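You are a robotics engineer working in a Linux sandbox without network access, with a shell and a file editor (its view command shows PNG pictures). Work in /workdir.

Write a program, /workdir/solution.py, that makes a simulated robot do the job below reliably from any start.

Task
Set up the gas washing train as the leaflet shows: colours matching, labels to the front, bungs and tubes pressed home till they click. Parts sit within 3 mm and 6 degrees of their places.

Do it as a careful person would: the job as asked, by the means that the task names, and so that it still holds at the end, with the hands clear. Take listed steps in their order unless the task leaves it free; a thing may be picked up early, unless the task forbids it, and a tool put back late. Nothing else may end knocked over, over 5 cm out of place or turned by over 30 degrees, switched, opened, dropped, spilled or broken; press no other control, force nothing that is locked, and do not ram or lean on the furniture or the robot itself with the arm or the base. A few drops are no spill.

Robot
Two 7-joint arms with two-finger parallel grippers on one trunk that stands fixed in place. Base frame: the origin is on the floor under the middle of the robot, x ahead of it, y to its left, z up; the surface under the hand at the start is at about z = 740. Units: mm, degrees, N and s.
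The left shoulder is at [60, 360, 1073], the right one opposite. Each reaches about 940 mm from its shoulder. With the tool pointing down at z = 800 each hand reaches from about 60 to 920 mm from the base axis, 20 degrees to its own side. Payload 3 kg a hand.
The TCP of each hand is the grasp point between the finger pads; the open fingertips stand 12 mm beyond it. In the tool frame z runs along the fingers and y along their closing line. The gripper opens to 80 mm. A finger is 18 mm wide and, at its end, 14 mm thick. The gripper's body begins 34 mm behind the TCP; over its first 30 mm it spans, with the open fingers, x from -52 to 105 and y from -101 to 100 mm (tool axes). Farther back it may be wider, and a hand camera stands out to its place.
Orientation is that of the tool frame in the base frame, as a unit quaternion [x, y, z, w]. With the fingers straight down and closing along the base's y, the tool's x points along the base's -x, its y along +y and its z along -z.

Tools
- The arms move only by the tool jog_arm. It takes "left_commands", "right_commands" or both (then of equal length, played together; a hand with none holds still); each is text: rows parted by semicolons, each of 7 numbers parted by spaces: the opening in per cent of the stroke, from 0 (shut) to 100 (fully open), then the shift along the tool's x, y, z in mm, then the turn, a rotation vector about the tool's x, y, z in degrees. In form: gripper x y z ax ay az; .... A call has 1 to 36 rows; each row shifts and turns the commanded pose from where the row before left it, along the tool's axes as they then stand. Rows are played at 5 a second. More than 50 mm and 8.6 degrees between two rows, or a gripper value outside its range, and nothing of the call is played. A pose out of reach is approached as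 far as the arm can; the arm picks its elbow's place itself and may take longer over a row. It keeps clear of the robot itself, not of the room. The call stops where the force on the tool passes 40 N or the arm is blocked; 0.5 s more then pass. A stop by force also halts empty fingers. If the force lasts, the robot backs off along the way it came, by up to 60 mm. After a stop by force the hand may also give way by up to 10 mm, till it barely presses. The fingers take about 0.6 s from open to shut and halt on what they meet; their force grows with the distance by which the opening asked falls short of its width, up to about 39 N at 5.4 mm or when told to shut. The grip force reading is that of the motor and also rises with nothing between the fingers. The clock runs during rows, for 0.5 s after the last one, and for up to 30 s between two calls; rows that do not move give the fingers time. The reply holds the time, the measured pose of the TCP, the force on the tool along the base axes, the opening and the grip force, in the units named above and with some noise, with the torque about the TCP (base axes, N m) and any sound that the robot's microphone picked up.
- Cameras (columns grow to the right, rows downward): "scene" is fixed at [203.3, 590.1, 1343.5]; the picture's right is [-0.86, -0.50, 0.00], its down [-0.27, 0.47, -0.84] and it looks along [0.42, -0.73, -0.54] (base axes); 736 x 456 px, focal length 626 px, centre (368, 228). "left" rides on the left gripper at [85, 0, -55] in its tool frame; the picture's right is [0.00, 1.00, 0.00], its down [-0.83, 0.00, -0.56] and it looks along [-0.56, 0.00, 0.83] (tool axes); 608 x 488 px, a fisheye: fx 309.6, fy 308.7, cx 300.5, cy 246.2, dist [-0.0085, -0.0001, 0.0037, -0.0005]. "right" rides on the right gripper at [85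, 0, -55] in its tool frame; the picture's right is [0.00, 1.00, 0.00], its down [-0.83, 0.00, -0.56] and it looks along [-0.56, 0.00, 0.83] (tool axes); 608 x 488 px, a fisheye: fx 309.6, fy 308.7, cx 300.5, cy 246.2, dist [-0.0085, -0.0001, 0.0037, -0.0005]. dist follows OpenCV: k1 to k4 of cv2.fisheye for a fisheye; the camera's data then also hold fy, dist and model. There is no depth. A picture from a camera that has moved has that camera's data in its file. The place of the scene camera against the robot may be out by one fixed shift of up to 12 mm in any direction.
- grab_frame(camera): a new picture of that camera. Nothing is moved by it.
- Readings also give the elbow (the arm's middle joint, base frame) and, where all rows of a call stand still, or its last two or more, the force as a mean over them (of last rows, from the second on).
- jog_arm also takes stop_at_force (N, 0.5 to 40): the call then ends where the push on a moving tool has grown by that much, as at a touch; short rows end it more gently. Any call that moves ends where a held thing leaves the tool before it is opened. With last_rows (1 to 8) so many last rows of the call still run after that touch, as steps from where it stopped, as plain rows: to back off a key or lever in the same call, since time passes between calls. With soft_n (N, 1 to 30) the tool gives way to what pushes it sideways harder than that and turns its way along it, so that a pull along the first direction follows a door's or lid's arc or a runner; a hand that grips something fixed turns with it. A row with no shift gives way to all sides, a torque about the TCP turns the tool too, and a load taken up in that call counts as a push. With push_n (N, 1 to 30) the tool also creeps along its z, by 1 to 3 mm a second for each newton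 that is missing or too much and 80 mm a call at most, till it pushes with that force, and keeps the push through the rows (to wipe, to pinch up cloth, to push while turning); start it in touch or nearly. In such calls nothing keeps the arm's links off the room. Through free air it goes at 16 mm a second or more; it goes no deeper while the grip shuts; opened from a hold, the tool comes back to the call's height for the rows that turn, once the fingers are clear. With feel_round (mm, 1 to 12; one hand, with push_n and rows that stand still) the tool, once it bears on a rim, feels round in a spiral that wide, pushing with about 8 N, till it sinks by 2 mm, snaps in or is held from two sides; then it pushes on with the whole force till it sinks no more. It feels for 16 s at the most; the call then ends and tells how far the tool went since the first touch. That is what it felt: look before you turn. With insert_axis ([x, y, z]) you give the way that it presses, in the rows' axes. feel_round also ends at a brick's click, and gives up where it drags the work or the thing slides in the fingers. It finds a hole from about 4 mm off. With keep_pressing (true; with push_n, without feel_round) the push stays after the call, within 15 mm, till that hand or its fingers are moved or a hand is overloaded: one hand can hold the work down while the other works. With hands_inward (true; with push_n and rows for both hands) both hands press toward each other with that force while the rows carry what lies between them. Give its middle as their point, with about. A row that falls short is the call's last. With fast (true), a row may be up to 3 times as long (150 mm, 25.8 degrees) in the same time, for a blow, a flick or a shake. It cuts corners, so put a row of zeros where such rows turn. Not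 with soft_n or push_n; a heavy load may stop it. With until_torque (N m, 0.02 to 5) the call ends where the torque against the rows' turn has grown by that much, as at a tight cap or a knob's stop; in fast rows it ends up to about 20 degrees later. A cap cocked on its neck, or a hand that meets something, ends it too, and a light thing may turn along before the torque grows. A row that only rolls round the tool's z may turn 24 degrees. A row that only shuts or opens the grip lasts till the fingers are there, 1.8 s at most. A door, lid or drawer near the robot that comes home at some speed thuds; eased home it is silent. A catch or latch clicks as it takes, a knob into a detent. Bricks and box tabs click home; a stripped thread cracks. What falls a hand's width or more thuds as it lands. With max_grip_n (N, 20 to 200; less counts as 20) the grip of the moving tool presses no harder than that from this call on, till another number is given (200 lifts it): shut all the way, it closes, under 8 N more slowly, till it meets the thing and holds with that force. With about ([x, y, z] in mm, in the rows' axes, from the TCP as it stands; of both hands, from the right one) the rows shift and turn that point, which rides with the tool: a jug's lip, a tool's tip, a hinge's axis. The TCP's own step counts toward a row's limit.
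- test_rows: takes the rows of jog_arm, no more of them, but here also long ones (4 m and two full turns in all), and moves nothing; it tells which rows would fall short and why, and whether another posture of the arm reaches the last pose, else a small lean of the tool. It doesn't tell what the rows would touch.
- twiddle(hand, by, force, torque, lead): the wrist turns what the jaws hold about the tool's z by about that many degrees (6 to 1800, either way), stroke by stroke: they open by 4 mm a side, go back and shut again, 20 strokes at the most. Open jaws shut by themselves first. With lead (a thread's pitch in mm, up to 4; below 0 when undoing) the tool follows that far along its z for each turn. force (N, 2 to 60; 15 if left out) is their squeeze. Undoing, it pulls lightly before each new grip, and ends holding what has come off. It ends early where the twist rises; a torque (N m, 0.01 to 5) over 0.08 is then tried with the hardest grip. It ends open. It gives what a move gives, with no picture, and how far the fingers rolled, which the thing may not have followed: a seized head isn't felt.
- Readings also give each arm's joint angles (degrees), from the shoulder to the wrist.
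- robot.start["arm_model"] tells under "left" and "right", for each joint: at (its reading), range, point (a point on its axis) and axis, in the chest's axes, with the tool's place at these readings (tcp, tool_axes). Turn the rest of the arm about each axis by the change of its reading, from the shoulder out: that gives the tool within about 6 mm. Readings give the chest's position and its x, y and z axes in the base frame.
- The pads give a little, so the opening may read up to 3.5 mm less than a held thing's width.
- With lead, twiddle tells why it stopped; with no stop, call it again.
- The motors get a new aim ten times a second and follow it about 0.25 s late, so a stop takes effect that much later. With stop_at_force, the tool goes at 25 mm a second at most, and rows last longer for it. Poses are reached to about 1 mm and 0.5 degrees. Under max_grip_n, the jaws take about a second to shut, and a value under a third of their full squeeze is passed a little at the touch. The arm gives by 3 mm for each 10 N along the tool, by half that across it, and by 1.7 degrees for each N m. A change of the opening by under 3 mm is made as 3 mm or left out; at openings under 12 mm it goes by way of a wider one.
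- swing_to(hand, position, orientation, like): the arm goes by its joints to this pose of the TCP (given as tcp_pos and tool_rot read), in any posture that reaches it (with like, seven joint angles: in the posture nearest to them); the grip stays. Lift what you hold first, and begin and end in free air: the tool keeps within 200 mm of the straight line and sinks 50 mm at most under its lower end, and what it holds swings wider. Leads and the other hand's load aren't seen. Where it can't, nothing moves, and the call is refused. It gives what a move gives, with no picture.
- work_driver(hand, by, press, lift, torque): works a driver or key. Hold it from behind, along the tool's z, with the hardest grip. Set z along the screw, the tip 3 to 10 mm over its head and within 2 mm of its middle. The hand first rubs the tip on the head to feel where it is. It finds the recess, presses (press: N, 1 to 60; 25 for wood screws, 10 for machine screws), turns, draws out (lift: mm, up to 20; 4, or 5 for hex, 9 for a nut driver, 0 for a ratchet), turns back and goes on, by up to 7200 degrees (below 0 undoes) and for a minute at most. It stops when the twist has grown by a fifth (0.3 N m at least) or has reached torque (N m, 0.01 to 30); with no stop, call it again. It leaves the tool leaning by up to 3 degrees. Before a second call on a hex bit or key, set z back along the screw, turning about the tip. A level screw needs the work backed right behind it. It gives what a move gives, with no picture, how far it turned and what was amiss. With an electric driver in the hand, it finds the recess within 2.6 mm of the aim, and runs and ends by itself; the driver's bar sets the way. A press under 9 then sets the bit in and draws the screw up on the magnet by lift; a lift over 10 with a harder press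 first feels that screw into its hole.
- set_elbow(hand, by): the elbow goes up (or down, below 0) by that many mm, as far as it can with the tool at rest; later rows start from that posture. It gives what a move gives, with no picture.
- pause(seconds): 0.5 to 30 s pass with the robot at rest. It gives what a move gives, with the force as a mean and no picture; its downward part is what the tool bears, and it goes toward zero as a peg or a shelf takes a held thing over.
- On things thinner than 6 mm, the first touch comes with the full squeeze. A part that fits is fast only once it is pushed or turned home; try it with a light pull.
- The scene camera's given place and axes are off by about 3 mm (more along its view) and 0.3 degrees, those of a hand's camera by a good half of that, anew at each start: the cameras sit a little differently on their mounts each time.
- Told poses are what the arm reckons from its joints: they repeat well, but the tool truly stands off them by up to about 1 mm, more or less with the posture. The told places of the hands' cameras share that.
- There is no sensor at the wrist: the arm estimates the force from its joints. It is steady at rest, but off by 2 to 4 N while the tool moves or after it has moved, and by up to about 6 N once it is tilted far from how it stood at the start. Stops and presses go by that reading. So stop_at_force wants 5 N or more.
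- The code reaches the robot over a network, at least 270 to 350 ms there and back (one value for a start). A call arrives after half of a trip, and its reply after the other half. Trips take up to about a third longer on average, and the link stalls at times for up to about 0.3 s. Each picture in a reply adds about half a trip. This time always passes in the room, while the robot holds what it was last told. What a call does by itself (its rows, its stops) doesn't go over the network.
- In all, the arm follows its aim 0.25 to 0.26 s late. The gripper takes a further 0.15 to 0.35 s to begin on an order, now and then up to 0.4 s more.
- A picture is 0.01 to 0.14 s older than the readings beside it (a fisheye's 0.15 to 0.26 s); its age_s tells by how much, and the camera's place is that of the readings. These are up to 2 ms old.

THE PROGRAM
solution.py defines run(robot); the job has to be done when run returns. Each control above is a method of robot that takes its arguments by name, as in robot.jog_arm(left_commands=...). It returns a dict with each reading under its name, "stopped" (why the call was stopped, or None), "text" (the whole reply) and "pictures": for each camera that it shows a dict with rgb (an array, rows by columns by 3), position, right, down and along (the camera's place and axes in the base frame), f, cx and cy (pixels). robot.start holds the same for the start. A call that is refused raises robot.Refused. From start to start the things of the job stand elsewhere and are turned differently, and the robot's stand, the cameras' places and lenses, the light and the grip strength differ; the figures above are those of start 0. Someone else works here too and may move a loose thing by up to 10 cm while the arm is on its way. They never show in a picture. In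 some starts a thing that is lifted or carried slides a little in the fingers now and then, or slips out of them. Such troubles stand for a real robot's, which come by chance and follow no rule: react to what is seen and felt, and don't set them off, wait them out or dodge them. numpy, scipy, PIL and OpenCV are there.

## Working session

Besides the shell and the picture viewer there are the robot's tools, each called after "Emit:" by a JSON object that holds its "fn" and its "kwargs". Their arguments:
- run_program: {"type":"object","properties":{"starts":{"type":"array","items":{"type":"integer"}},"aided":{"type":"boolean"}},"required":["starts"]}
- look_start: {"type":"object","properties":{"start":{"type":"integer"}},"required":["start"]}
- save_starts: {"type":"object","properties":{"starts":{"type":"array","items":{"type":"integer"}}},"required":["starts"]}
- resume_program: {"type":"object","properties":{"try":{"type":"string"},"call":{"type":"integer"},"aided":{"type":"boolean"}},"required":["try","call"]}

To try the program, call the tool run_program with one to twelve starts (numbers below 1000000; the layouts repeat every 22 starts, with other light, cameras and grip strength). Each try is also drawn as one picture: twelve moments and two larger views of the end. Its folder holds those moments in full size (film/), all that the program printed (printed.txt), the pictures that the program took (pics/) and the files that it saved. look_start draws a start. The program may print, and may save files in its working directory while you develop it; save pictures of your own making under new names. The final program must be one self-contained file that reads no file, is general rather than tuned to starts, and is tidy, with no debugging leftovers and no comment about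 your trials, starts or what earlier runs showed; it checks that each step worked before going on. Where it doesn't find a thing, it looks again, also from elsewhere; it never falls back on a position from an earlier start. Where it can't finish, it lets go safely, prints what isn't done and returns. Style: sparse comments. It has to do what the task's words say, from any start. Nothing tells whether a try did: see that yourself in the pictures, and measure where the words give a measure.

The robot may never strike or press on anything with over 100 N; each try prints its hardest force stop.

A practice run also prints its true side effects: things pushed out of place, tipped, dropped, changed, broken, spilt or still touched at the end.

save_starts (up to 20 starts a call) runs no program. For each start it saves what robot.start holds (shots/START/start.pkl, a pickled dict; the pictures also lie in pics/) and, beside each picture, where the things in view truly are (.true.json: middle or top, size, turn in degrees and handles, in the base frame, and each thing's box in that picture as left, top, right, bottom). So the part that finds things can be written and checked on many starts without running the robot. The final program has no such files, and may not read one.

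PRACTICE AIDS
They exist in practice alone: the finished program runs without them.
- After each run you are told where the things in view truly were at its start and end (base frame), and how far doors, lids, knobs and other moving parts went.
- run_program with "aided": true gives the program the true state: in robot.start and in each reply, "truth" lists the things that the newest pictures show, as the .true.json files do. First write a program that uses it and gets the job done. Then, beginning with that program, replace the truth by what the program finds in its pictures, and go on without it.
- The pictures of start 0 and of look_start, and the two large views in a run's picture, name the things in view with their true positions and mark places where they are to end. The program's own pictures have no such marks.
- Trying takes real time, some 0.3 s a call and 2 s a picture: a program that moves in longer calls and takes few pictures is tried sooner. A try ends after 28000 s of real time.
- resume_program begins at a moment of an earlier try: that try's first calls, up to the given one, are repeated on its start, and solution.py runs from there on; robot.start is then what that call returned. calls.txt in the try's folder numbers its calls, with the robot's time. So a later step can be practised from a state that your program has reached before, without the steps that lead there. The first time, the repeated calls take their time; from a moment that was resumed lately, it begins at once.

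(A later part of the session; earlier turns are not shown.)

```bash
cd /workdir; cat src/e_parts.py
```

```text
# ---------------------------------------------------------------- parts

def search_grid(near, step, z):
    if near is None:
        return floor_grid(np.arange(330, 1000, step), np.arange(-520, 480, step), z)
    span = np.arange(-140, 140, step)
    return floor_grid(near[0] + span, near[1] + span, z)


def pointing(axis):
    """A rotation whose z is the axis and whose y is level."""
    side = unit(np.cross(Z, axis) + 1e-6 * Y)
    return np.array([np.cross(side, axis), side, axis]).T


def hold(point, yaw, pitch=0.0, roll=0.0):
    """A tool pose from above, leaning by pitch about its closing line and by roll across it."""
    return frame(point, tool_rotation(yaw) @ turn(X, roll) @ turn(Y, pitch))


def all_round(most):
    """Tool rotations from above, with any yaw and leaning any way by up to most degrees, and how far they lean."""
    for angle in range(0, most + 1, 6):
        for way, yaw in itertools.product(np.linspace(0, 360, min(angle + 1, 24), endpoint=False), range(0, 360, 8)):
            yield tool_rotation(yaw, angle * heading(way)), angle


def rings(*levels, count=8):
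    """Points round the z axis, for each (height, radius)."""
    return np.array([radius * heading(a) + z * Z for z, radius in levels for a in np.arange(count) * 360 / count])


def lattice(xs, ys, zs):
    return np.array(list(itertools.product(xs, ys, zs)), float)


class Part:
    """A part's shape, how to find it and how to hold it. Its z points up when it is in place."""
    rods, round, lift, tip, firm = (), False, 30, (0, 0, 0), 0
    entered, leeway, give = 6, 1.0, 2.5
    play, depths = (3, 0.2, 3, 1, 4, 1), range(6, 130, 12)

    def __init__(self, name, colour, place, seats=()):
        self.name, self.colour, self.place, self.seats = name, colour, place, seats
        self.pose, self.done, self.shifts = None, False, 0

    @functools.cache
    def grasp_table(self, fitting):
        """The tool's poses in the part's frame, the widths between the pads, and the costs."""
        return [np.array(column) for column in zip(*self.grasps(fitting))]

    def solids_at(self, pose):
        return [(pose @ own, half, corner) for own, half, corner in self.solids]

    def outlines(self, pose, view):
        eye = apply(inverse(pose), view.eye)
        lines = [rod_outline(np.array(a, float), np.array(b, float), radius, radius, eye) for a, b, radius in self.rods]
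        return [(self.colour + " tint", 0.015, placed(np.concatenate(lines, 1), pose))]

    def held_outlines(self, pose, view):
        return self.outlines(pose, view)

    def fit(self, views, pose):
        return fit_level(views, self.outlines, pose, reaches=(12, 6, 3, 2))

    def refit(self, views, bench):
        return self.fit(views, self.pose)

    def shown(self, view, pose):
        """The share of the part's plainer outlines in view that lies on or near an edge."""
        hits, count = 0, 0
        for name, floor, outline in (line for line in self.outlines(pose, view) if line[1] > 0.01):
            at, normal, good, seen = find_edges(view, name, outline, 4, floor)
            hits += (good & (np.linalg.norm(at - view.project(outline[0]), axis=1) < 2.5)).sum()
            count += seen.sum()
        return hits / count if count > 8 else 1.0

    def fit_held(self, views, grasp, more=lambda pose, view: []):
        """The grasp as it truly is, from views given in the tool's frame."""
        def pose(x):
            return nudged(np.eye(4), x) @ inverse(grasp)

        def outlines(x, view):  # x[6] lets blur thicken the outline, which else would pass for nearness
            return [(name, floor, np.stack([points + x[6] * inward, along, inward]))
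                    for name, floor, (points, along, inward) in self.held_outlines(pose(x), view)] + more(pose(x), view)

        x, share = fit_outline(views, outlines, np.zeros(7), np.r_[self.play, 3] / 3, (16, 8, 4, 2))
        return inverse(pose(x)), share

    def find(self, views, bench, near=None):
        """The part's pose, or None if the views don't show it."""
        guess = self.guess(views, bench, near)
        if guess is None:
            return None
        pose, share = self.fit(nearest_views(views, guess[:3, 3], 4), guess)
        return pose if share > 0.3 else guess

    def home(self, tray, views=()):
        """Where the part goes, from what it goes into, which the views (if any) show."""
        pose = tray @ self.place
        if all(seat.done for seat, _ in self.seats):
            points = [seat.opening(views, x) for seat, x in self.seats]
            pose[:2, 3] = np.mean(points, 0)[:2]
            if len(points) == 2:
                pose[:3, :3] = turn(Z, bearing(points[1] - points[0]))
        return pose

    def likeness(self, views, poses):
        """How well the views show the part's marks at each of these poses."""
        return sum(weight * mosaic(views, name or self.colour, carried(poses, points)).mean(1)
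                   for name, weight, points in self.marks)

    def unrest(self, poses, solids):
        """A cost for floating over what is there or sinking into it, and a small one for lying high."""
        points = np.vstack(part_points(self, np.eye(4)))
        world = carried(poses, points[:, :3])
        gaps = np.min([distance(shape, world) for shape in solids] + [world[..., 2] - TABLE], 0) - points[:, 3] + 1.5
        return 0.03 * np.maximum(np.abs(gaps.min(1)) - 1, 0) + 0.004 * np.minimum(world[..., 2].mean(1) - TABLE, 35)

    def tumble(self, views, solids, poses, spreads):
        """Improves poses by chance steps of these sizes, dropping the worse ones. Returns the best and its score."""
        random, about = np.random.default_rng(0), frame(self.anchor)
        middle = apply(poses[0], self.anchor)
        solids = [shape for shape in solids if distance(shape, middle) < 130]
        for spread in spreads:
            steps = random.normal(size=(900 // len(poses), len(poses), 6)) * spread * (1, 1, 1, 2.5, 2.5, 2.5)
            steps *= random.random(steps.shape) < 0.6
            steps[0] = 0
            moves = frames(steps[..., :3].reshape(-1, 3), Rotation.from_rotvec(np.radians(steps[..., 3:].reshape(-1, 3))))
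            tries = (poses @ about @ moves.reshape(len(steps), -1, 4, 4) @ inverse(about)).reshape(-1, 4, 4)
            scores = (self.likeness(views, tries) - self.unrest(tries, solids)).reshape(len(steps), -1)
            order = np.argsort(-scores.max(0))[:max(2 * len(poses) // 3, 2)]
            poses = tries.reshape(len(steps), -1, 4, 4)[scores.argmax(0)[order], order]
        return poses[0], scores.max()

    def find_fallen(self, views, solids, last_seen):
        """The likeliest pose of the part however it may lie, and its score."""
        def doubt(points):
            return 0.001 * np.maximum(np.linalg.norm((points - last_seen)[..., :2], axis=-1) - 150, 0)

        grids = [search_grid(None, 4.0, TABLE + z) for z in self.depths]
        layers = [mosaic(views, self.marks[0][0] or self.colour, grid) for grid in grids]
        cells = np.ravel([cv2.blur(layer, (3, 3)) - cv2.blur(layer, (25, 25)) for layer in layers])
        spots, cells = np.reshape(grids, (-1, 3))[cells > 0.15], cells[cells > 0.15]
        room = np.min([distance(shape, spots) for shape in solids], 0)
        cells *= (room > self.depths[0] - 5) * np.maximum(1 - 2 * doubt(spots), 0.1)
        best = None, 0.0
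        for _ in range(6):
            if not cells.any() or best[1] > 0.9:
                break
            away = np.linalg.norm(spots - spots[cells.argmax()], axis=1)
            seeds = np.resize(spots[(away < 25) & (cells > 0.7 * cells.max())], (4000, 3))
            near, cells = nearest_views(views, seeds.mean(0), 5), cells * (away > 45)
            poses = frames(seeds, Rotation.random(len(seeds), 0)) @ frame(-self.anchor)
            poses = poses[np.argsort(self.unrest(poses, []) / 3 - self.likeness(near, poses))[:60]]
            pose, score = self.refit_fallen(near, solids, self.tumble(near, solids, poses, (6, 5, 4, 3, 2.5, 2, 1.5))[0])
            best = max(best, (pose, score - doubt(pose[:3, 3])), key=lambda fit: fit[1])
        return best

    def refit_fallen(self, views, solids, pose):
        twins = [pose @ frame(self.anchor, twin) @ frame(-self.anchor) for twin in self.twins]
        fits = [self.tumble(views, solids, np.array([twin] * 2), (3, 2, 1.2, 0.8, 0.5)) for twin in twins]
        return max(fits, key=lambda fit: fit[1])

    def resting(self, x, y, yaw):
        """The part's pose when it is put down on the bench; None if it can't be."""
        return None


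class Bottle(Part):
    """Origin under its foot; the label faces -y."""
    solids = [solid((0, 0, 30), (25, 25, 30), 6), solid((0, 0, 63), (25, 25, 5), 25), solid((0, 0, 74), (22, 22, 10), 22)]
    catches, hover, lift = (17,), 27, 33
    anchor, depths = 42 * Z, (25, 45)
    twins = [turn(X, flip) @ turn(Z, face) for flip in (0, 180) for face in range(0, 360, 90)]
    marks = [("foreign", 0.8, np.vstack([lattice((-21, 21), (-21, 21), (3, 20, 40, 57)), rings((81, 18))])),
             ("foreign", -0.8, np.vstack([lattice((-27, 27), (-27, 27), (-3, 20, 40, 66, 76)), rings((88, 20))])),
             ("", 0.6, lattice((-13, 0, 13), (-25,), (32, 54))), ("", 0.2, lattice((-13, 13), (-25,), (38, 48))),
             ("", -0.5, np.vstack([lattice((-20, 20), (-25,), (33, 43, 53)), lattice((-11, 0, 11), (-25,), (25, 61))])),
             ("dark", 0.3, rings((81, 19), count=12))]

    def grasps(self, fitting):
        for pitch in (0, -15, 15, -30, 30):
            yield hold(57 * Z + pitch / 3.5 * Y, 90, pitch), 50, abs(pitch) / 12
        for yaw, pitch in itertools.product(range(0, 360, 10), range(-36, 37, 6)) if not fitting else ():
            yield hold(80 * Z, yaw, pitch), 43, 1 + abs(pitch) / 12

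    def resting(self, x, y, yaw):
        return upright(x, y, TABLE, yaw)

    def home(self, tray, views=()):
        def outlines(pose, view):
            return [("light", 0.02, placed(rectangle((0, 0, 18.3), 25.75, 25.75, 1, (14, 14)), pose))]

        pose = tray @ self.place
        seen, share = fit_level(views, outlines, pose, (2, 2, 0.05), (4, 2)) if views else (pose, 0)
        return seen if share > 0.3 else pose

    def opening(self, views, x):
        if views:
            pose, share = self.fit(views, self.pose)
            if share > 0.3 and gap(pose, self.pose)[0] < 3:
                self.pose = pose
        return self.pose[:3, 3]

    def guess(self, views, bench, near):
        def ring(points):
            r = np.linalg.norm(points, axis=-1)
            return np.abs(r - 19) < 2.2, (r < 12) | (np.abs(r - 25.5) < 2.5)

        grid = search_grid(near, 2.0, TABLE + 81)
        rims = [(x, y) for score, x, y, _ in match(mosaic(views, "dark", grid), grid, ring, 30, count=4, apart=45)
                if score > 0.27]
        if not rims:
            return None
        yaws = np.arange(0, 360, 4.0)
        labels = np.array([[self.label_scores(views, rim, yaws, colour) for rim in rims] for colour in COLOURS])
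        colours, chosen = linear_sum_assignment(labels.max(2), maximize=True)
        for colour, k in zip(colours, chosen):
            if COLOURS[colour] == self.colour:
                return upright(*rims[k], TABLE, yaws[labels[colour, k].argmax()])
        return None

    @staticmethod
    def label_scores(views, rim, yaws, colour):
        """How well a label of this colour shows on the bottle, for each way it may be turned."""
        spots = [(x, -25.2, z) for x in (-12, -4, 4, 12, -21, 21) for z in (33, 43, 53)]
        points = np.array([apply(upright(*rim, TABLE, yaw), spots) for yaw in yaws])
        normals, middle = np.array([heading(yaw - 90) for yaw in yaws]), np.array([*rim, TABLE + 43])
        total, weight = np.zeros((2, len(yaws)))
        for view in nearest_views(views, middle, 8):
            value, seen = view.warp(colour, points)
            facing = normals @ unit(view.eye - middle)
            share = seen.mean(1) * np.maximum(facing - 0.1, -0.15 * facing)
            total += share * (value[:, :12].mean(1) - 0.7 * value[:, 12:].mean(1))
            weight += share
        return total / (weight + 0.1)

    def outlines(self, pose, view):
        label = placed(rectangle((0, 0, 0), 16, 14, -1, (9, 10)), pose @ frame((0, -25.2, 43), turn(X, 90)))
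        facing = -unit(view.eye - apply(pose, (0, -25, 43))) @ pose[:3, 1]
        return [("light", 0.03, placed(circle((0, 0, 80.3), 21.4, 1, 30), pose)),
                (self.colour + "ness", 0.015 if facing > 0.15 else np.inf, label)]

    def held_outlines(self, pose, view):
        return self.outlines(pose, view)[1:]

    def fit(self, views, pose):
        return fit_level(views, self.outlines, pose, (10, 10, 10), (8, 4, 2))


class Bung(Part):
    """Origin in the middle of its top; the off-centre hole lies along x."""
    solids = [solid((0, 0, -13), (19.6, 19.6, 13), 19.6)]
    catches, hover, give = (12,), 30, 4.5
    crown, play = [(0, 0, 0)], (0.2, 0.3, 3, 1, 4, 6)
    anchor, twins = -13 * Z, [turn(X, a) for a in (0, 90, 180, 270)] + [turn(Y, 90), turn(Y, 270)]
    marks = [("", 2, rings((-1, 18.2), (-25, 15.6), count=16)), ("", -2, rings((1.5, 21.5), (-27.5, 18.4), count=16))]

    def grasps(self, fitting):
        for yaw, pitch in itertools.product(range(0, 360, 15), (0, -15, 15, -30, 30)[:3 if fitting else 5]):
            yield hold((2 + abs(pitch) / 10) * Z, yaw, pitch), 39, abs(pitch) / 5 + abs(wrap(yaw - 90)) / 150

    def resting(self, x, y, yaw):
        return upright(x, y, TABLE + 26, yaw)

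    def opening(self, views, x):
        if views:
            pose, share = fit_level(views, lambda p, view: self.outlines(p, view, (x,)), self.pose, (2, 2, 2), (5, 3, 2))
            if share > 0.3 and gap(pose, self.pose)[0] < 3:
                self.pose = pose
        return apply(self.pose, x * X)

    @staticmethod
    def bare(points, margin):
        """Which points of the top's plane lie this far inside the rim and off the holes."""
        middle, aside = (np.linalg.norm(points[..., :2] - (x, 0), axis=-1) for x in (0, 11))
        return np.minimum(19.6 - middle, np.minimum(middle, aside) - 4) > margin

    def guess(self, views, bench, near):
        grid = search_grid(near, 3.0, TABLE + 26)
        score, x, y, _ = match(mosaic(views, self.colour, grid), grid, patch(19, 19, 19, 12), 33)[0]
        return upright(x, y, TABLE + 26, 0) if score > 0.35 else None

    def outlines(self, pose, view, holes=(0, 11)):
        eye = apply(inverse(pose), view.eye)
        lines = [circle((0, 0, 0), 19.6, -1, 32)] + [bore(x * X, eye) for x in holes]
        return [(self.colour + "ness", 0.03, placed(np.concatenate(lines, 1), pose))]

    def held_outlines(self, pose, view):
        """The rubber is squashed along the fingers' closing line."""
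        squash = max(37.3 - view.opening, 0) / 39
        eye, squashed = apply(inverse(pose), view.eye), frame(pose[:3, 3], np.diag(1 - squash * np.array([0.25, 1, 0])) @ pose[:3, :3])
        holes = np.concatenate([bore(x * X, eye) for x in (0, 11)], 1)
        return [(self.colour + " fill", 0.03, placed(rod_outline(-26 * Z, 0 * Z, 16.7, 19.6, eye, 10), squashed)),
                ("light", 0.03, placed(holes, squashed))]

    def fit(self, views, pose):
        pose, _ = fit_level(views, lambda p, view: self.outlines(p, view, ()), pose, reaches=(10, 5))
        yaws = np.arange(0, 360, 3.0)
        spots = np.array([11 * heading(a) for a in yaws])[:, None] + circle((0, 0, 0), 2, 1, 6)[0]
        strength = mosaic(views, self.colour + "ness", apply(pose, spots)).mean(1)
        return fit_level(views, self.outlines, pose @ upright(0, 0, 0, yaws[strength.argmin()]), reaches=(3, 2))


class Tube(Part):
    """A glass part, whose tip goes into the last of its seats first."""
    entered, leeway = 20, 1.7

    def tip_outlines(self, pose, view, top, with_end):
        """The glass tip in front of the bung, whose pose is top. Its middle is clear: only the walls show its end."""
        eye, tip = apply(inverse(pose), view.eye), self.tip + 2.5 * Z  # the last bit tapers and doesn't show
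        sides = rod_outline(tip, tip + 28 * Z, 3, 3, eye, 10)[:, :20] * np.array([1, 1, -1])[:, None, None]
        near = bearing(eye - tip)
        ends = [(tip + 3 * heading(near + a), heading(near + 90), -Z) for a in (-60, -54, -48, 48, 54, 60)]
        outline = placed(np.concatenate([sides, np.stack(ends, 1)], 1) if with_end else sides, pose)
        points, eye = apply(inverse(top), outline[0]), apply(inverse(top), view.eye)
        behind = eye + (points - eye) * eye[2] / (eye[2] - points[:, 2:])
        return [(self.seats[-1][0].colour, np.where(Bung.bare(behind, 1.5), 0.03, np.inf), outline)]


class Link(Tube):
    """Origin in the middle of its sleeve; the long leg hangs at +x."""
    rods = (((-24, 0, 0), (24, 0, 0), 5.9), ((39.5, 0, -30), (39.5, 0, -24), 5), ((-39.5, 0, -30), (-39.5, 0, -24), 5))
    solids = [solid((0, 0, 0), (6, 6, 42.5), 6, turn(Y, 90)), solid((39.5, 0, -54), (4, 4, 54), 4),
              solid((-39.5, 0, -30), (4, 4, 30), 4)]
    catches, hover, lift, tip, entered = (78, 30), 96, 93, (39.5, 0, -108), 34
    firm, crown, play = 30, [(x, 0, 6) for x in (0, 15, -15, 15)], (1.5, 0.15, 1.5, 4, 4, 0.7)
    anchor, twins = 0 * Z, [np.eye(3), turn(Z, 180)]
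    marks = [("", 0.6, rings((-21, 3), (0, 3), (21, 3), count=4) @ turn(Y, 90)),
             ("", -0.5, rings((-28, 3), (-18, 9), (0, 9), (18, 9), (28, 3), count=4) @ turn(Y, 90)),
             ("", 0.5, lattice((-42.5, -36.5, 36.5, 42.5), (0,), (-28.5, -25.5))),
             ("glint", 0.4, lattice((39.5,), (0,), range(-102, -40, 6))),
             ("glint", -0.4, lattice((32, 47), (0,), range(-102, -40, 12)))]

    def grasps(self, fitting):
        """With the camera on the short leg's side, the hand has to lean aside for it to see the long one."""
        for yaw, pitch, roll in itertools.product((180, 0), (0, -15, 15, -30, 30), range(-40, 41, 10)):
            pose = hold((0, 0, 0), yaw, pitch, roll)
            if yaw or abs(roll) >= 20:
                yield shifted(pose, -2 * pose[:3, 2]), 12, abs(pitch) / 12 + abs(roll) / 20 + 0.7 * (yaw == 0)

    def guess(self, views, bench, near):
        grid = search_grid(near, 2.0, TABLE + 116)
        score, x, y, yaw = match(mosaic(views, self.colour, grid), grid, patch(24, 6), 38, np.arange(-130, -50, 4.0))[0]
        return upright(x, y, TABLE + 116, yaw) if score > 0.3 else None


class DryingTube(Tube):
    """Origin under its collar."""
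    rods, round = (((0, 0, 0), (0, 0, 6), 5.2),), True
    solids = [solid((0, 0, 4.5), (4, 4, 34.5), 4), solid((0, 0, 56.5), (9, 9, 17.5), 9)]
    catches, hover, lift, tip = (30,), 74, 45, (0, 0, -30)
    crown, play = [(0, 0, 74)], (1, 0.2, 0.5, 2, 4, 2)
    anchor, twins = 57 * Z, [np.eye(3), turn(X, 180)]
    marks = [("pale", 0.9, rings((44, 5), (57, 5), (71, 5), count=6)), ("pale", 0.3, rings((3, 3), count=4)),
             ("pale", -0.9, rings((3, 10), (22, 8), (44, 13), (57, 13), (71, 13), (79, 5), count=6)),
             ("glint", 0.3, lattice((0,), (0,), range(-26, 36, 5))), ("glint", -0.3, rings((-20, 8), (-8, 8), (20, 8), count=4))]

    def grasps(self, fitting):
        for yaw, pitch in itertools.product(range(0, 360, 30), (0, -15, 15, -30, 30, -45, 45)):
            yield hold(59 * Z, yaw, pitch), 17.5, abs(pitch) / 15

    def guess(self, views, bench, near):
        feet = apply(bench.rack, np.arange(-160, 160, 1.0)[:, None] * X + 86 * Z)

        def around(name, height, radius):
            return mosaic(views, name, feet[:, None] + circle((0, 0, height), radius, 1, 8)[0]).mean(1)

        score = (around("white", 5, 3.5) - around("white", 0, 10)) * around("white", 72, 4)
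        return frame(feet[score.argmax()], bench.rack[:3, :3]) if score.max() > 0.1 else None

    def held_outlines(self, pose, view):
        return [("whiteness", 0.02, self.outlines(pose, view)[0][2])]

    def fit(self, views, pose):
        return fit_level(views, self.outlines, pose, (10, 10, 0.01), (5, 3, 2))


class Funnel(Tube):
    """Origin under its collar; the bulb lies along z."""
    rods, round = (((0, 0, 0), (0, 0, 6), 5.2),), True
    solids = [solid((0, 0, -16), (3, 3, 62), 3), solid((0, 0, 3), (5.2, 5.2, 3), 5.2),
              solid((0, 0, 50), (10, 10, 4), 10), solid((0, 0, 65), (15.5, 15.5, 12), 15.5)]
    catches, hover, tip = (78,), 122, (0, 0, -78)
    crown, play = [(0, 0, 77)], (2, 0.3, 2, 3, 3, 3)

    def grasps(self, fitting):
        """To be fitted, it is held by the bulb so that the hand's camera sees the tip; else any way that holds."""
        lying = np.array([-Z, Y, X]) @ turn(Y, 5)

        def grasp(rotation, along, height, width, cost):
            """The fingers reach as far round the part as the bench lets them."""
            sunk = np.abs(rotation[2]) @ (9, width / 2 + 18, 12) - (height - 2)
            back = max(sunk / -rotation[2, 2], 2)
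            if back < (9.5 if width > 20 else 13):
                yield frame(along * Z - back * lying @ rotation[:, 2], lying @ rotation), width, cost + back / 10

        for roll, pitch in itertools.product((0, -5, 5), (42, 38)):
            cost = abs(roll) / 10 + (42 - pitch) / 4 + 2 * (not fitting)
            yield from grasp(turn(X, roll) @ DOWN @ turn(Y, pitch), 62, 15.5, 31, cost)
        for rotation, angle in all_round(42) if not fitting else ():
            skew = np.degrees(np.arcsin(abs(rotation[0, 1])))
            if skew < 62:
                yield from grasp(rotation, 62, 15.5, 31 + 4 * min(skew // 16, 2), (skew / 35) ** 2 + angle / 20)
            for along, width in ((3, 10), (-25, 6), (-45, 6), (-60, 6)) if skew < 14 else ():
                yield from grasp(rotation, along, 9.8 + along * 0.087, width, 2 - along / 25 + angle / 10 + skew / 7)

    def resting(self, x, y, yaw):
        return frame((x, y, TABLE + 10.1), pointing(np.cos(0.087) * heading(yaw) + np.sin(0.087) * Z))

    def guess(self, views, bench, near):
        spots = []
        for z in TABLE + np.arange(9, 36, 8.0):
            grid = search_grid(near, 2.5, z)
            peaks = match(mosaic(views, "red", grid), grid, patch(5, 5, 5, 9), 15, count=5)
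            spots += [(score, x, y, z) for score, x, y, _ in peaks if score > 0.1]
        collars = []
        for _, *spot in sorted(spots, reverse=True):
            if len(collars) < 4 and all(np.linalg.norm(spot - c) > 25 for c in collars):
                collars.append(np.array(spot))
        score, pose = max((self.along_stem(nearest_views(views, c, 6), c) for c in collars),
                          key=lambda found: found[0], default=(0, None))
        return pose if score > 0.22 else None

    @staticmethod
    def along_stem(views, collar):
        """Looks for the pale stem through a red spot and for the bulb at its end. Returns a score and the pose."""
        span = np.arange(-7, 7.1, 1.0)
        cloud = collar + np.stack(np.meshgrid(span, span, span), -1).reshape(-1, 3)
        redness = mosaic(views, "red", cloud)
        collar = np.average(cloud, 0, np.maximum(redness - 0.7 * redness.max(), 0) + 1e-9)
        axes = np.array([np.cos(p) * heading(a) + np.sin(p) * Z
                         for a in np.arange(0, 360, 2.0) for p in np.radians(np.arange(-19, 24, 3.0))])
        sides = unit(np.cross(Z, axes))

        def glint(along, across):
            return mosaic(views, "glint", collar + np.asarray(along)[:, None, None] * axes + across * sides).mean(0)

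        stem, bulb = np.r_[np.arange(-78, -8, 6.0), np.arange(9, 42, 6.0)], np.arange(52, 72, 6.0)
        score = glint(stem, 0) - (glint(stem, -8) + glint(stem, 8)) / 2
        score += sum(glint(bulb, k) - glint(-bulb, k) for k in (-11, -7, 7, 11)) / 8
        sunk = TABLE - collar[2] + np.maximum(15.5 - 62 * axes[:, 2], 3 + 81 * axes[:, 2])
        score -= 0.04 * np.maximum(sunk - 2, 0)
        best = score.argmax()
        return score[best] * redness.max(), frame(collar - 3 * axes[best], pointing(axes[best]))

    def outlines(self, pose, view):
        eye = apply(inverse(pose), view.eye)
        stem = [rod_outline(a * Z, b * Z, 2.3, 2.3, eye, n)[:, :2 * n] for a, b, n in ((-84, 2, 14), (6, 46, 6))]
        return super().outlines(pose, view) + [("pallor", 0.006, placed(np.concatenate(stem, 1), pose))]

    def refit(self, views, bench):
        guess = self.guess(views, bench, self.pose[:3, 3]) if len(views) == 2 else None
        return self.fit(views, self.pose if guess is None else guess)

    def fit(self, views, pose):
        x, share = fit_outline(views, lambda x, view: self.outlines(nudged(pose, np.r_[x, 0]), view),
                               np.zeros(5), np.array([2, 3, 3, 2, 1]), (5, 3, 2))
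        pose = nudged(pose, np.r_[x, 0])
        aloft = apply(pose, [62 * Z, self.tip])[:, 2] - TABLE - (15.5, 3)
        if aloft.max() < 6:
            return fit_level(views, self.outlines, self.resting(*pose[:2, 3], bearing(pose[:, 2])), (2, 2, 1), (3, 2))
        return raised(frame(pose[:3, 3], pointing(pose[:3, 2])), max(-aloft.min(), 0)), share


def parts_list():
    """The parts in the leaflet's order, each with its place in the tray's frame and the openings it goes into."""
    bottles = [Bottle(c + " bottle", c, frame((x, 0, 6))) for c, x in zip(COLOURS, (-90, 0, 90))]
    red, blue, yellow = [Bung(b.colour + " bung", b.colour, raised(b.place, 98), [(b, 0)]) for b in bottles]
    return bottles + [red, blue, yellow,
                      Link("blue link tube", "blue", frame((-39.5, 0, 134)), [(red, 11), (blue, 0)]),
                      Link("yellow link tube", "yellow", frame((50.5, 0, 134)), [(blue, 11), (yellow, 0)]),
                      Funnel("thistle funnel", "red", frame((-90, 0, 104)), [(red, 0)]),
                      DryingTube("drying tube", "white", frame((101, 0, 104)), [(yellow, 11)])]
```

```bash
cd /workdir; cat src/f_plan.py
```

```text
# ---------------------------------------------------------------- planning

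BACK_OFF, HOVER = 25.0, 50.0
Move = collections.namedtuple("Move", "cost part arm grasp width slack goal fitting")


def cloud(xs, ys, zs, margin):
    """Points of the hand, each with the room that it wants round it."""
    return np.array([(*point, margin) for point in itertools.product(xs, ys, zs)], float)


@functools.cache
def hand_points(opening):
    """The hand in its tool frame, as groups of points; the first two groups are the fingers."""
    fingers = [np.vstack([cloud((-9, -3, 3, 9), opening / 2 + np.array(ys), (z,), 1.5)
                          for z, ys in ((12, (2, 8, 14)), (6, (0, 14)), (0, (0, 14)), (-6, (0, 15)), (-13, (8, 19)),
                                        (-20, (12, 24)), (-27, (12, 27)), (-33, (6, 27)))]) * (1, side, 1, 1)
               for side in (1, -1)]
    body = [np.vstack([cloud((-24, -12, 0, 12, 24), ys, (-34,), 6), cloud((-31, 31), ys, (-45, -62, -82, -105), 6)])
            for ys in np.linspace(-96, 96, 18).reshape(3, 6)]
    ends = [cloud((-22, -8, 8, 22), (y,), (-37, -50, -70, -90, -105), 6) for y in (-101, 101)]
    camera = [cloud((74, 85, 97, 108), (-13, 0, 13), (-48, -66, -84), 6), cloud((45, 60), (-8, 8), (-75, -95), 6),
              cloud((-52, -42), (-16, 0, 16), (-44, -62, -80), 6)]
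    wrist = [np.array([(*(48 * heading(a) - z * Z), 10) for a in range(0, 360, 30) for z in (120, 150, 185, 220)]),
             cloud((-30, 0, 30), (70, 90), (-112, -150), 8)]
    return fingers + body + ends + camera + wrist


def part_points(part, pose):
    groups = []
    for frame_, half, corner in part.solids_at(pose):
        rim = [(0, 0, 0)] if half[0] < 10 else [np.clip(40 * heading(a), -half, half) if corner < half[0]
                                                else half[0] * heading(a) for a in range(0, 360, 45)]
        points = [np.add(p, z * Z) for p in rim for z in np.linspace(-half[2], half[2], 2 + int(half[2] / 5))]
        groups.append(np.c_[apply(frame_, points), np.full(len(points), 1.5 + half[0] * (half[0] < 10))])
    return groups


def clearance(solids, poses, groups, most=30.0):
    """For each tool pose, how much room the points have to spare from the solids; below 0 if they hit the bench."""
    poses = np.asarray(poses)
    spare = np.full(len(poses), most)
    for group in groups:
        points = carried(poses, group[:, :3])
        over_bench = (points[..., 2] - TABLE - group[:, 3]).min(1) + 1.5
        spare = np.where(over_bench < 0, np.minimum(spare, over_bench), spare)
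        middles = points.mean(1)
        radius = np.linalg.norm(points[0] - middles[0], axis=1).max() + group[0, 3]
        for shape in solids:
            near = np.flatnonzero((distance(shape, middles) - radius < spare) & (spare > -8))
            if len(near):
                spare[near] = np.minimum(spare[near], (distance(shape, points[near]) - group[:, 3]).min(1))
    return spare


def backed(poses, length=BACK_OFF):
    return np.asarray(poses) @ frame((0, 0, -length))


def above(poses):
    """Where the open hand waits before it takes hold, and where it goes after letting go."""
    return raised(backed(poses), HOVER)


def upward(height):
    return [share * height * Z for share in (1 / 3, 2 / 3, 1)]


def parked(arm):
    return frame((440, arm.side * 350, 1100), tool_rotation(0))


class Planner:
    def __init__(self, arms, bench, parts):
        self.arms, self.bench, self.parts = arms, bench, parts
        self.fixed = bench.solids()

    @contextlib.contextmanager
    def supposing(self, poses):
        """Plans as if some parts had these other poses."""
        before = {part: part.pose for part in poses}
        for part, pose in poses.items():
            part.pose = pose
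        yield
        for part, pose in before.items():
            part.pose = pose

    def solids(self, arm, *without):
        """All that the arm has to keep clear of."""
        shapes = list(self.fixed)
        for part in self.parts:
            if part.pose is not None and part not in without:
                shapes += part.solids_at(part.pose)
        for other in self.arms:
            if arm not in (other, None):
                shapes.append(solid(parked(other)[:3, 3] + 200 * Z, (110, 110, 215)))
        return shapes

    @staticmethod
    def link_room(arm, q, solids):
        """The room to spare round the elbow, the forearm and the wrist."""
        _, joints, axes = arm.kinematics.forward(q)
        spheres = [(joints[:, 3], 60 * axes[:, 3], 88), (joints[:, 3:5].mean(1), 65 * axes[:, 5], 72), (joints[:, 4], 70 * axes[:, 5], 60)]
        points = np.stack([middle + side * across for middle, across, _ in spheres for side in (-1, 0, 1)], 1)
        room = np.min([distance(shape, points) for shape in solids] + [points[..., 2] - TABLE], 0)
        return (room - np.repeat([radius for *_, radius in spheres], 3)).min(1)

    def arm_cost(self, arm, poses, solids):
        """How awkward the poses are for the arm; inf where it can't reach them or its links would hit something."""
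        if not len(poses):
            return np.zeros(0)
        q, cost = arm.kinematics.solve(poses)
        spare = self.link_room(arm, q, solids)
        return np.where(spare > 0, cost + ramp(spare, 30, 0), np.inf)

    def station_cost(self, arm, part, tools, widths, shifts):
        """The cost of taking or leaving the part at these tool poses and openings; inf where it can't be done.

        The shifts lead the part from there into free air."""
        solids, tools = self.solids(arm, part), tools.reshape(-1, 4, 4)
        spare, widths = np.full(len(tools), 30.0), np.resize(widths, len(tools))
        stages = [tools, backed(tools, BACK_OFF / 2), backed(tools), raised(backed(tools), HOVER / 2), above(tools)]
        stages += [frame(shift) @ tools for shift in shifts]
        for width, poses in itertools.product(set(widths), stages):
            rows = np.flatnonzero((widths == width) & (spare > 0))
            if len(rows):
                spare[rows] = np.minimum(spare[rows], clearance(solids, poses[rows], hand_points(width), 10))
        cost = np.where(spare > 0, 4 * ramp(spare, 10, 0) ** 2, np.inf)
        for poses, weight in ((tools, 2.0), (stages[4], 0.5), (stages[-1], 0.5)):
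            rows = np.flatnonzero(np.isfinite(cost))
            cost[rows] += weight * self.arm_cost(arm, poses[rows], solids)
        return cost

    def way_out(self, part):
        """Shifts that take the part into free air: straight up, or first along a funnel's stem."""
        if isinstance(part, Funnel):
            axis, solids = unit(part.pose[:3, 2] * (1, 1, 0)), self.solids(None, part)
            for length in (0, -30, 30, -60, 60, -90, 90, -120, 120):
                shifts = [20 * Z + share * length * axis for share in (np.linspace(0, 1, 4) if length else (0,))]
                shifts += [length * axis + height * Z for height in (35, 55, 75, 95)]
                if clearance(solids, [frame(s) @ part.pose for s in shifts], part_points(part, np.eye(4))).min() > 2:
                    return shifts
        return upward(part.lift)

    def best_move(self, part, goals, fitting, goal_costs=0.0):
        """The best move that takes the part to one of the goals, or None."""
        grasps, widths, costs = part.grasp_table(fitting)
        way_out, way_in, found = self.way_out(part), upward(part.hover if fitting else 25), []
        for arm in self.arms:
            narrow = self.station_cost(arm, part, part.pose @ grasps, widths + 8, way_out) + costs + 1
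            rows = np.argsort(narrow)[:min(np.isfinite(narrow).sum(), 100)]
            wide = self.station_cost(arm, part, part.pose @ grasps[rows], widths[rows] + 16, way_out) + costs[rows]
            slacks = np.where(wide <= narrow[rows], 16, 8)
            bounds = np.minimum(wide, narrow[rows])[:, None] + np.resize(goal_costs, len(goals))
            pairs, moves = np.argsort(bounds, axis=None), []
            for first in range(0, min(len(pairs), 2400), 400):
                n, g = np.unravel_index(pairs[first:first + 400], bounds.shape)
                k = rows[n]
                total = bounds[n, g] + self.station_cost(arm, part, goals[g] @ grasps[k], widths[k] + 8, way_in)
                moves += [Move(total[i], part, arm, grasps[k[i]], widths[k[i]], slacks[n[i]], goals[g[i]], fitting)
                          for i in np.flatnonzero(np.isfinite(total))]
                if len(moves) > 40:
                    break
            found += moves
        found.sort(key=lambda move: move.cost)
        tries = found[:6] + found[6::max(len(found) // 10, 1)]
        return next((move for move in tries if self.has_way(move, way_out[-1], way_in[-1])), None)

    def has_way(self, move, lifted, hovering):
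        """Whether the arm can get to the part, and with it to the goal."""
        arm, part, tool = move.arm, move.part, move.part.pose @ move.grasp
        hand = hand_points(move.width + move.slack)
        if self.route(arm, parked(arm), above(tool), hand) is None:
            return False
        with self.supposing({part: None}):
            load = part_points(part, inverse(move.grasp))
            return self.route(arm, frame(lifted) @ tool, frame(hovering) @ move.goal @ move.grasp, hand + load) is not None

    def still_free(self, move):
        """Whether the move's grasp can be taken where its part is now known to be."""
        part, opening = move.part, move.width + move.slack - 2
        return np.isfinite(self.station_cost(move.arm, part, part.pose @ move.grasp, opening, self.way_out(part))[0])

    def touching(self, arm, part, spot):
        """The pose of the shut hand in which its fingertips bear on a spot of the part."""
        ways = list(itertools.product(range(0, 360, 30 if part.round else 180), (0, -15, 15, -30, 30)))
        tools = np.array([spot @ hold((0, 0, 0), yaw, pitch) @ frame((9 * np.sign(pitch), 0, -12)) for yaw, pitch in ways])
        costs = self.station_cost(arm, part, tools, 0, upward(20))
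        return tools[np.argmin(costs + [abs(pitch) / 10 + gap(tool, arm.aim)[1] / 90 for tool, (_, pitch) in zip(tools, ways)])]

    def homes(self, part):
        home = part.home(self.bench.tray)
        return np.array([home @ upright(0, 0, 0, yaw) for yaw in (range(0, 360, 15) if part.round else (0,))])

    def fitting(self, part):
        return self.best_move(part, self.homes(part), True)

    def at_its_turn(self, part):
        return self.supposing({p: p.home(self.bench.tray) for p in self.parts[:self.parts.index(part)] if not p.done})

    def free_places(self, part):
        """Poses on the open bench from which the part can be fitted, and what that will cost."""
        solids = self.solids(None, part) + [s for p in self.parts for s in p.solids_at(self.bench.tray @ p.place)]
        spots = floor_grid(np.arange(430, 800, 20.0), np.arange(-330, 380, 20.0), TABLE + 10).reshape(-1, 3)
        room = np.minimum(np.min([distance(shape, spots) for shape in solids], 0), 125)
        room -= 0.1 * np.linalg.norm((spots[:, :2] - (560, 0)) * (1, 0.5), axis=1)
        chosen = []
        for _ in range(12):
            chosen.append(spots[room.argmax()])
            room[np.linalg.norm(spots - chosen[-1], axis=1) < 70] = -99
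        poses = np.array([part.resting(x, y, yaw) for x, y, _ in chosen for yaw in range(0, 360, 30)])
        poses = poses[clearance(solids, raised(poses, 8), part_points(part, np.eye(4))) > 18]
        grasp, width, _ = min(part.grasps(True), key=lambda g: g[2])
        costs = np.full(len(poses), np.inf)
        for arm in self.arms:
            with self.at_its_turn(part):
                fitting = self.station_cost(arm, part, self.homes(part) @ grasp, width + 8, upward(part.hover))
                costs = np.minimum(costs, fitting.min() + self.station_cost(arm, part, poses @ grasp, width + 30, upward(30)))
        return poses[np.isfinite(costs)], costs[np.isfinite(costs)]

    def aside(self, part, may_clear=True):
        """A move that puts the part, or else what hems it in, down in the open; None if there is none."""
        places, costs = self.free_places(part) if part.resting(0, 0, 0) is not None else ([], [])
        if not len(places):
            return None
        move = self.best_move(part, places, False, costs)
        if move or not may_clear:
            return move
        for other in self.neighbours(part, part.pose, 130):
            with self.supposing({other: None}):
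                helps = self.best_move(part, places, False, costs)
            move = self.aside(other, False) if helps else None
            if move:
                return move
        return None

    def neighbours(self, part, pose, reach):
        """The loose parts within reach of the part at this pose, nearest first."""
        points = np.vstack(part_points(part, pose))[:, :3]
        gaps = {p: min(distance(shape, points).min() for shape in p.solids_at(p.pose))
                for p in self.parts if p is not part and not p.done and p.pose is not None}
        return sorted((p for p in gaps if gaps[p] < reach), key=gaps.get)

    def next_move(self, part):
        """The move that takes the part home, or one that makes way for that."""
        home = part.home(self.bench.tray)
        for other in self.neighbours(part, home, 10):
            return self.aside(other)
        move = self.fitting(part)
        if move and (move.cost < 7 or part.shifts):
            return move
        with self.supposing({p: None for p in self.neighbours(part, home, 60)}):
            hindered = move is None and self.fitting(part)
        if hindered:
            return self.aside(self.neighbours(part, home, 60)[0])
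        return self.aside(part) or move

    def early_move(self, part):
        """A move into the open for a part that the ones before it would hem in; else None."""
        with self.at_its_turn(part):
            move = self.fitting(part)
            if move and move.cost < 7:
                return None
            later = self.aside(part, False) or move
        now = self.aside(part)
        return now if now and (later is None or now.cost < later.cost - 1.5) else None

    @staticmethod
    def detours(start, target, loaded):
        """Costs, extra heights and corners of ways between two points; a load goes round things rather than over."""
        middle, across = (start + target)[:2] / 2, unit(np.cross(Z, target - start))[:2]
        drawn_in = (min(start[0], target[0], 620), middle[1])
        ways = [(extra + cost, extra, corners) for extra in (0, 12, 25, 45, 75, 110, 150, 200, 260)
                for cost, corners in ((0, (start[:2], target[:2])), (120, (drawn_in, drawn_in)))]
        for extra, bow in itertools.product((0, 12, 25), (-60, 60, -90, 90, -130, 130, -190, 190)) if loaded else ():
            cost, lane = extra + 15 + abs(bow) / 10, (target[0] + bow, target[1])
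            ways += [(cost, extra, (middle + bow * across,) * 2), (cost + 4, extra, (start[:2], lane)),
                     (cost + 8, extra, ((lane[0], start[1]), lane))]
        return sorted(ways, key=lambda way: way[0])

    def route(self, arm, start, target, groups):
        """A clear path that the arm can follow to the target, as low as may be; None if there is none."""
        solids, low = self.solids(arm), min(start[2, 3], target[2, 3])
        joints = arm.kinematics.solve([start])[0][0]
        most = min(14, clearance(solids, [start, target], groups).min() - 1)
        best, best_spare = None, min(0, most - 1)
        for _, extra, corners in self.detours(start[:3, 3], target[:3, 3], len(groups) > len(hand_points(0))):
            first, last = (raised(pose, max(low + extra - pose[2, 3], 0)) for pose in (start, target))
            ends = [frame((*corner, pose[2, 3] if np.allclose(corner, pose[:2, 3]) else low + extra), pose[:3, :3])
                    for corner, pose in zip(corners, (first, last))]
            for laps in (0, -1, 1):
                legs = [(start, first, 0), (first, ends[0], 0), (*ends, laps), (ends[1], last, 0), (last, target, 0)]
                legs = [leg for leg in legs if leg[2] or sum(gap(*leg[:2])) > 0.01] or legs[-1:]
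                path = [pose for a, b, n in legs for pose in between(a, b, 30, n)]
                spare = clearance(solids, [pose for a, b, n in legs for pose in between(a, b, 12, n)], groups, 14).min()
                if spare > best_spare + 0.5 or spare >= most:
                    q = arm.kinematics.follow(joints, path)
                    if len(path) < 4 if q is None else self.link_room(arm, q[1:], solids).min() > -10:
                        best, best_spare = path, spare
                        if spare >= most:
                            return path
        return best
```

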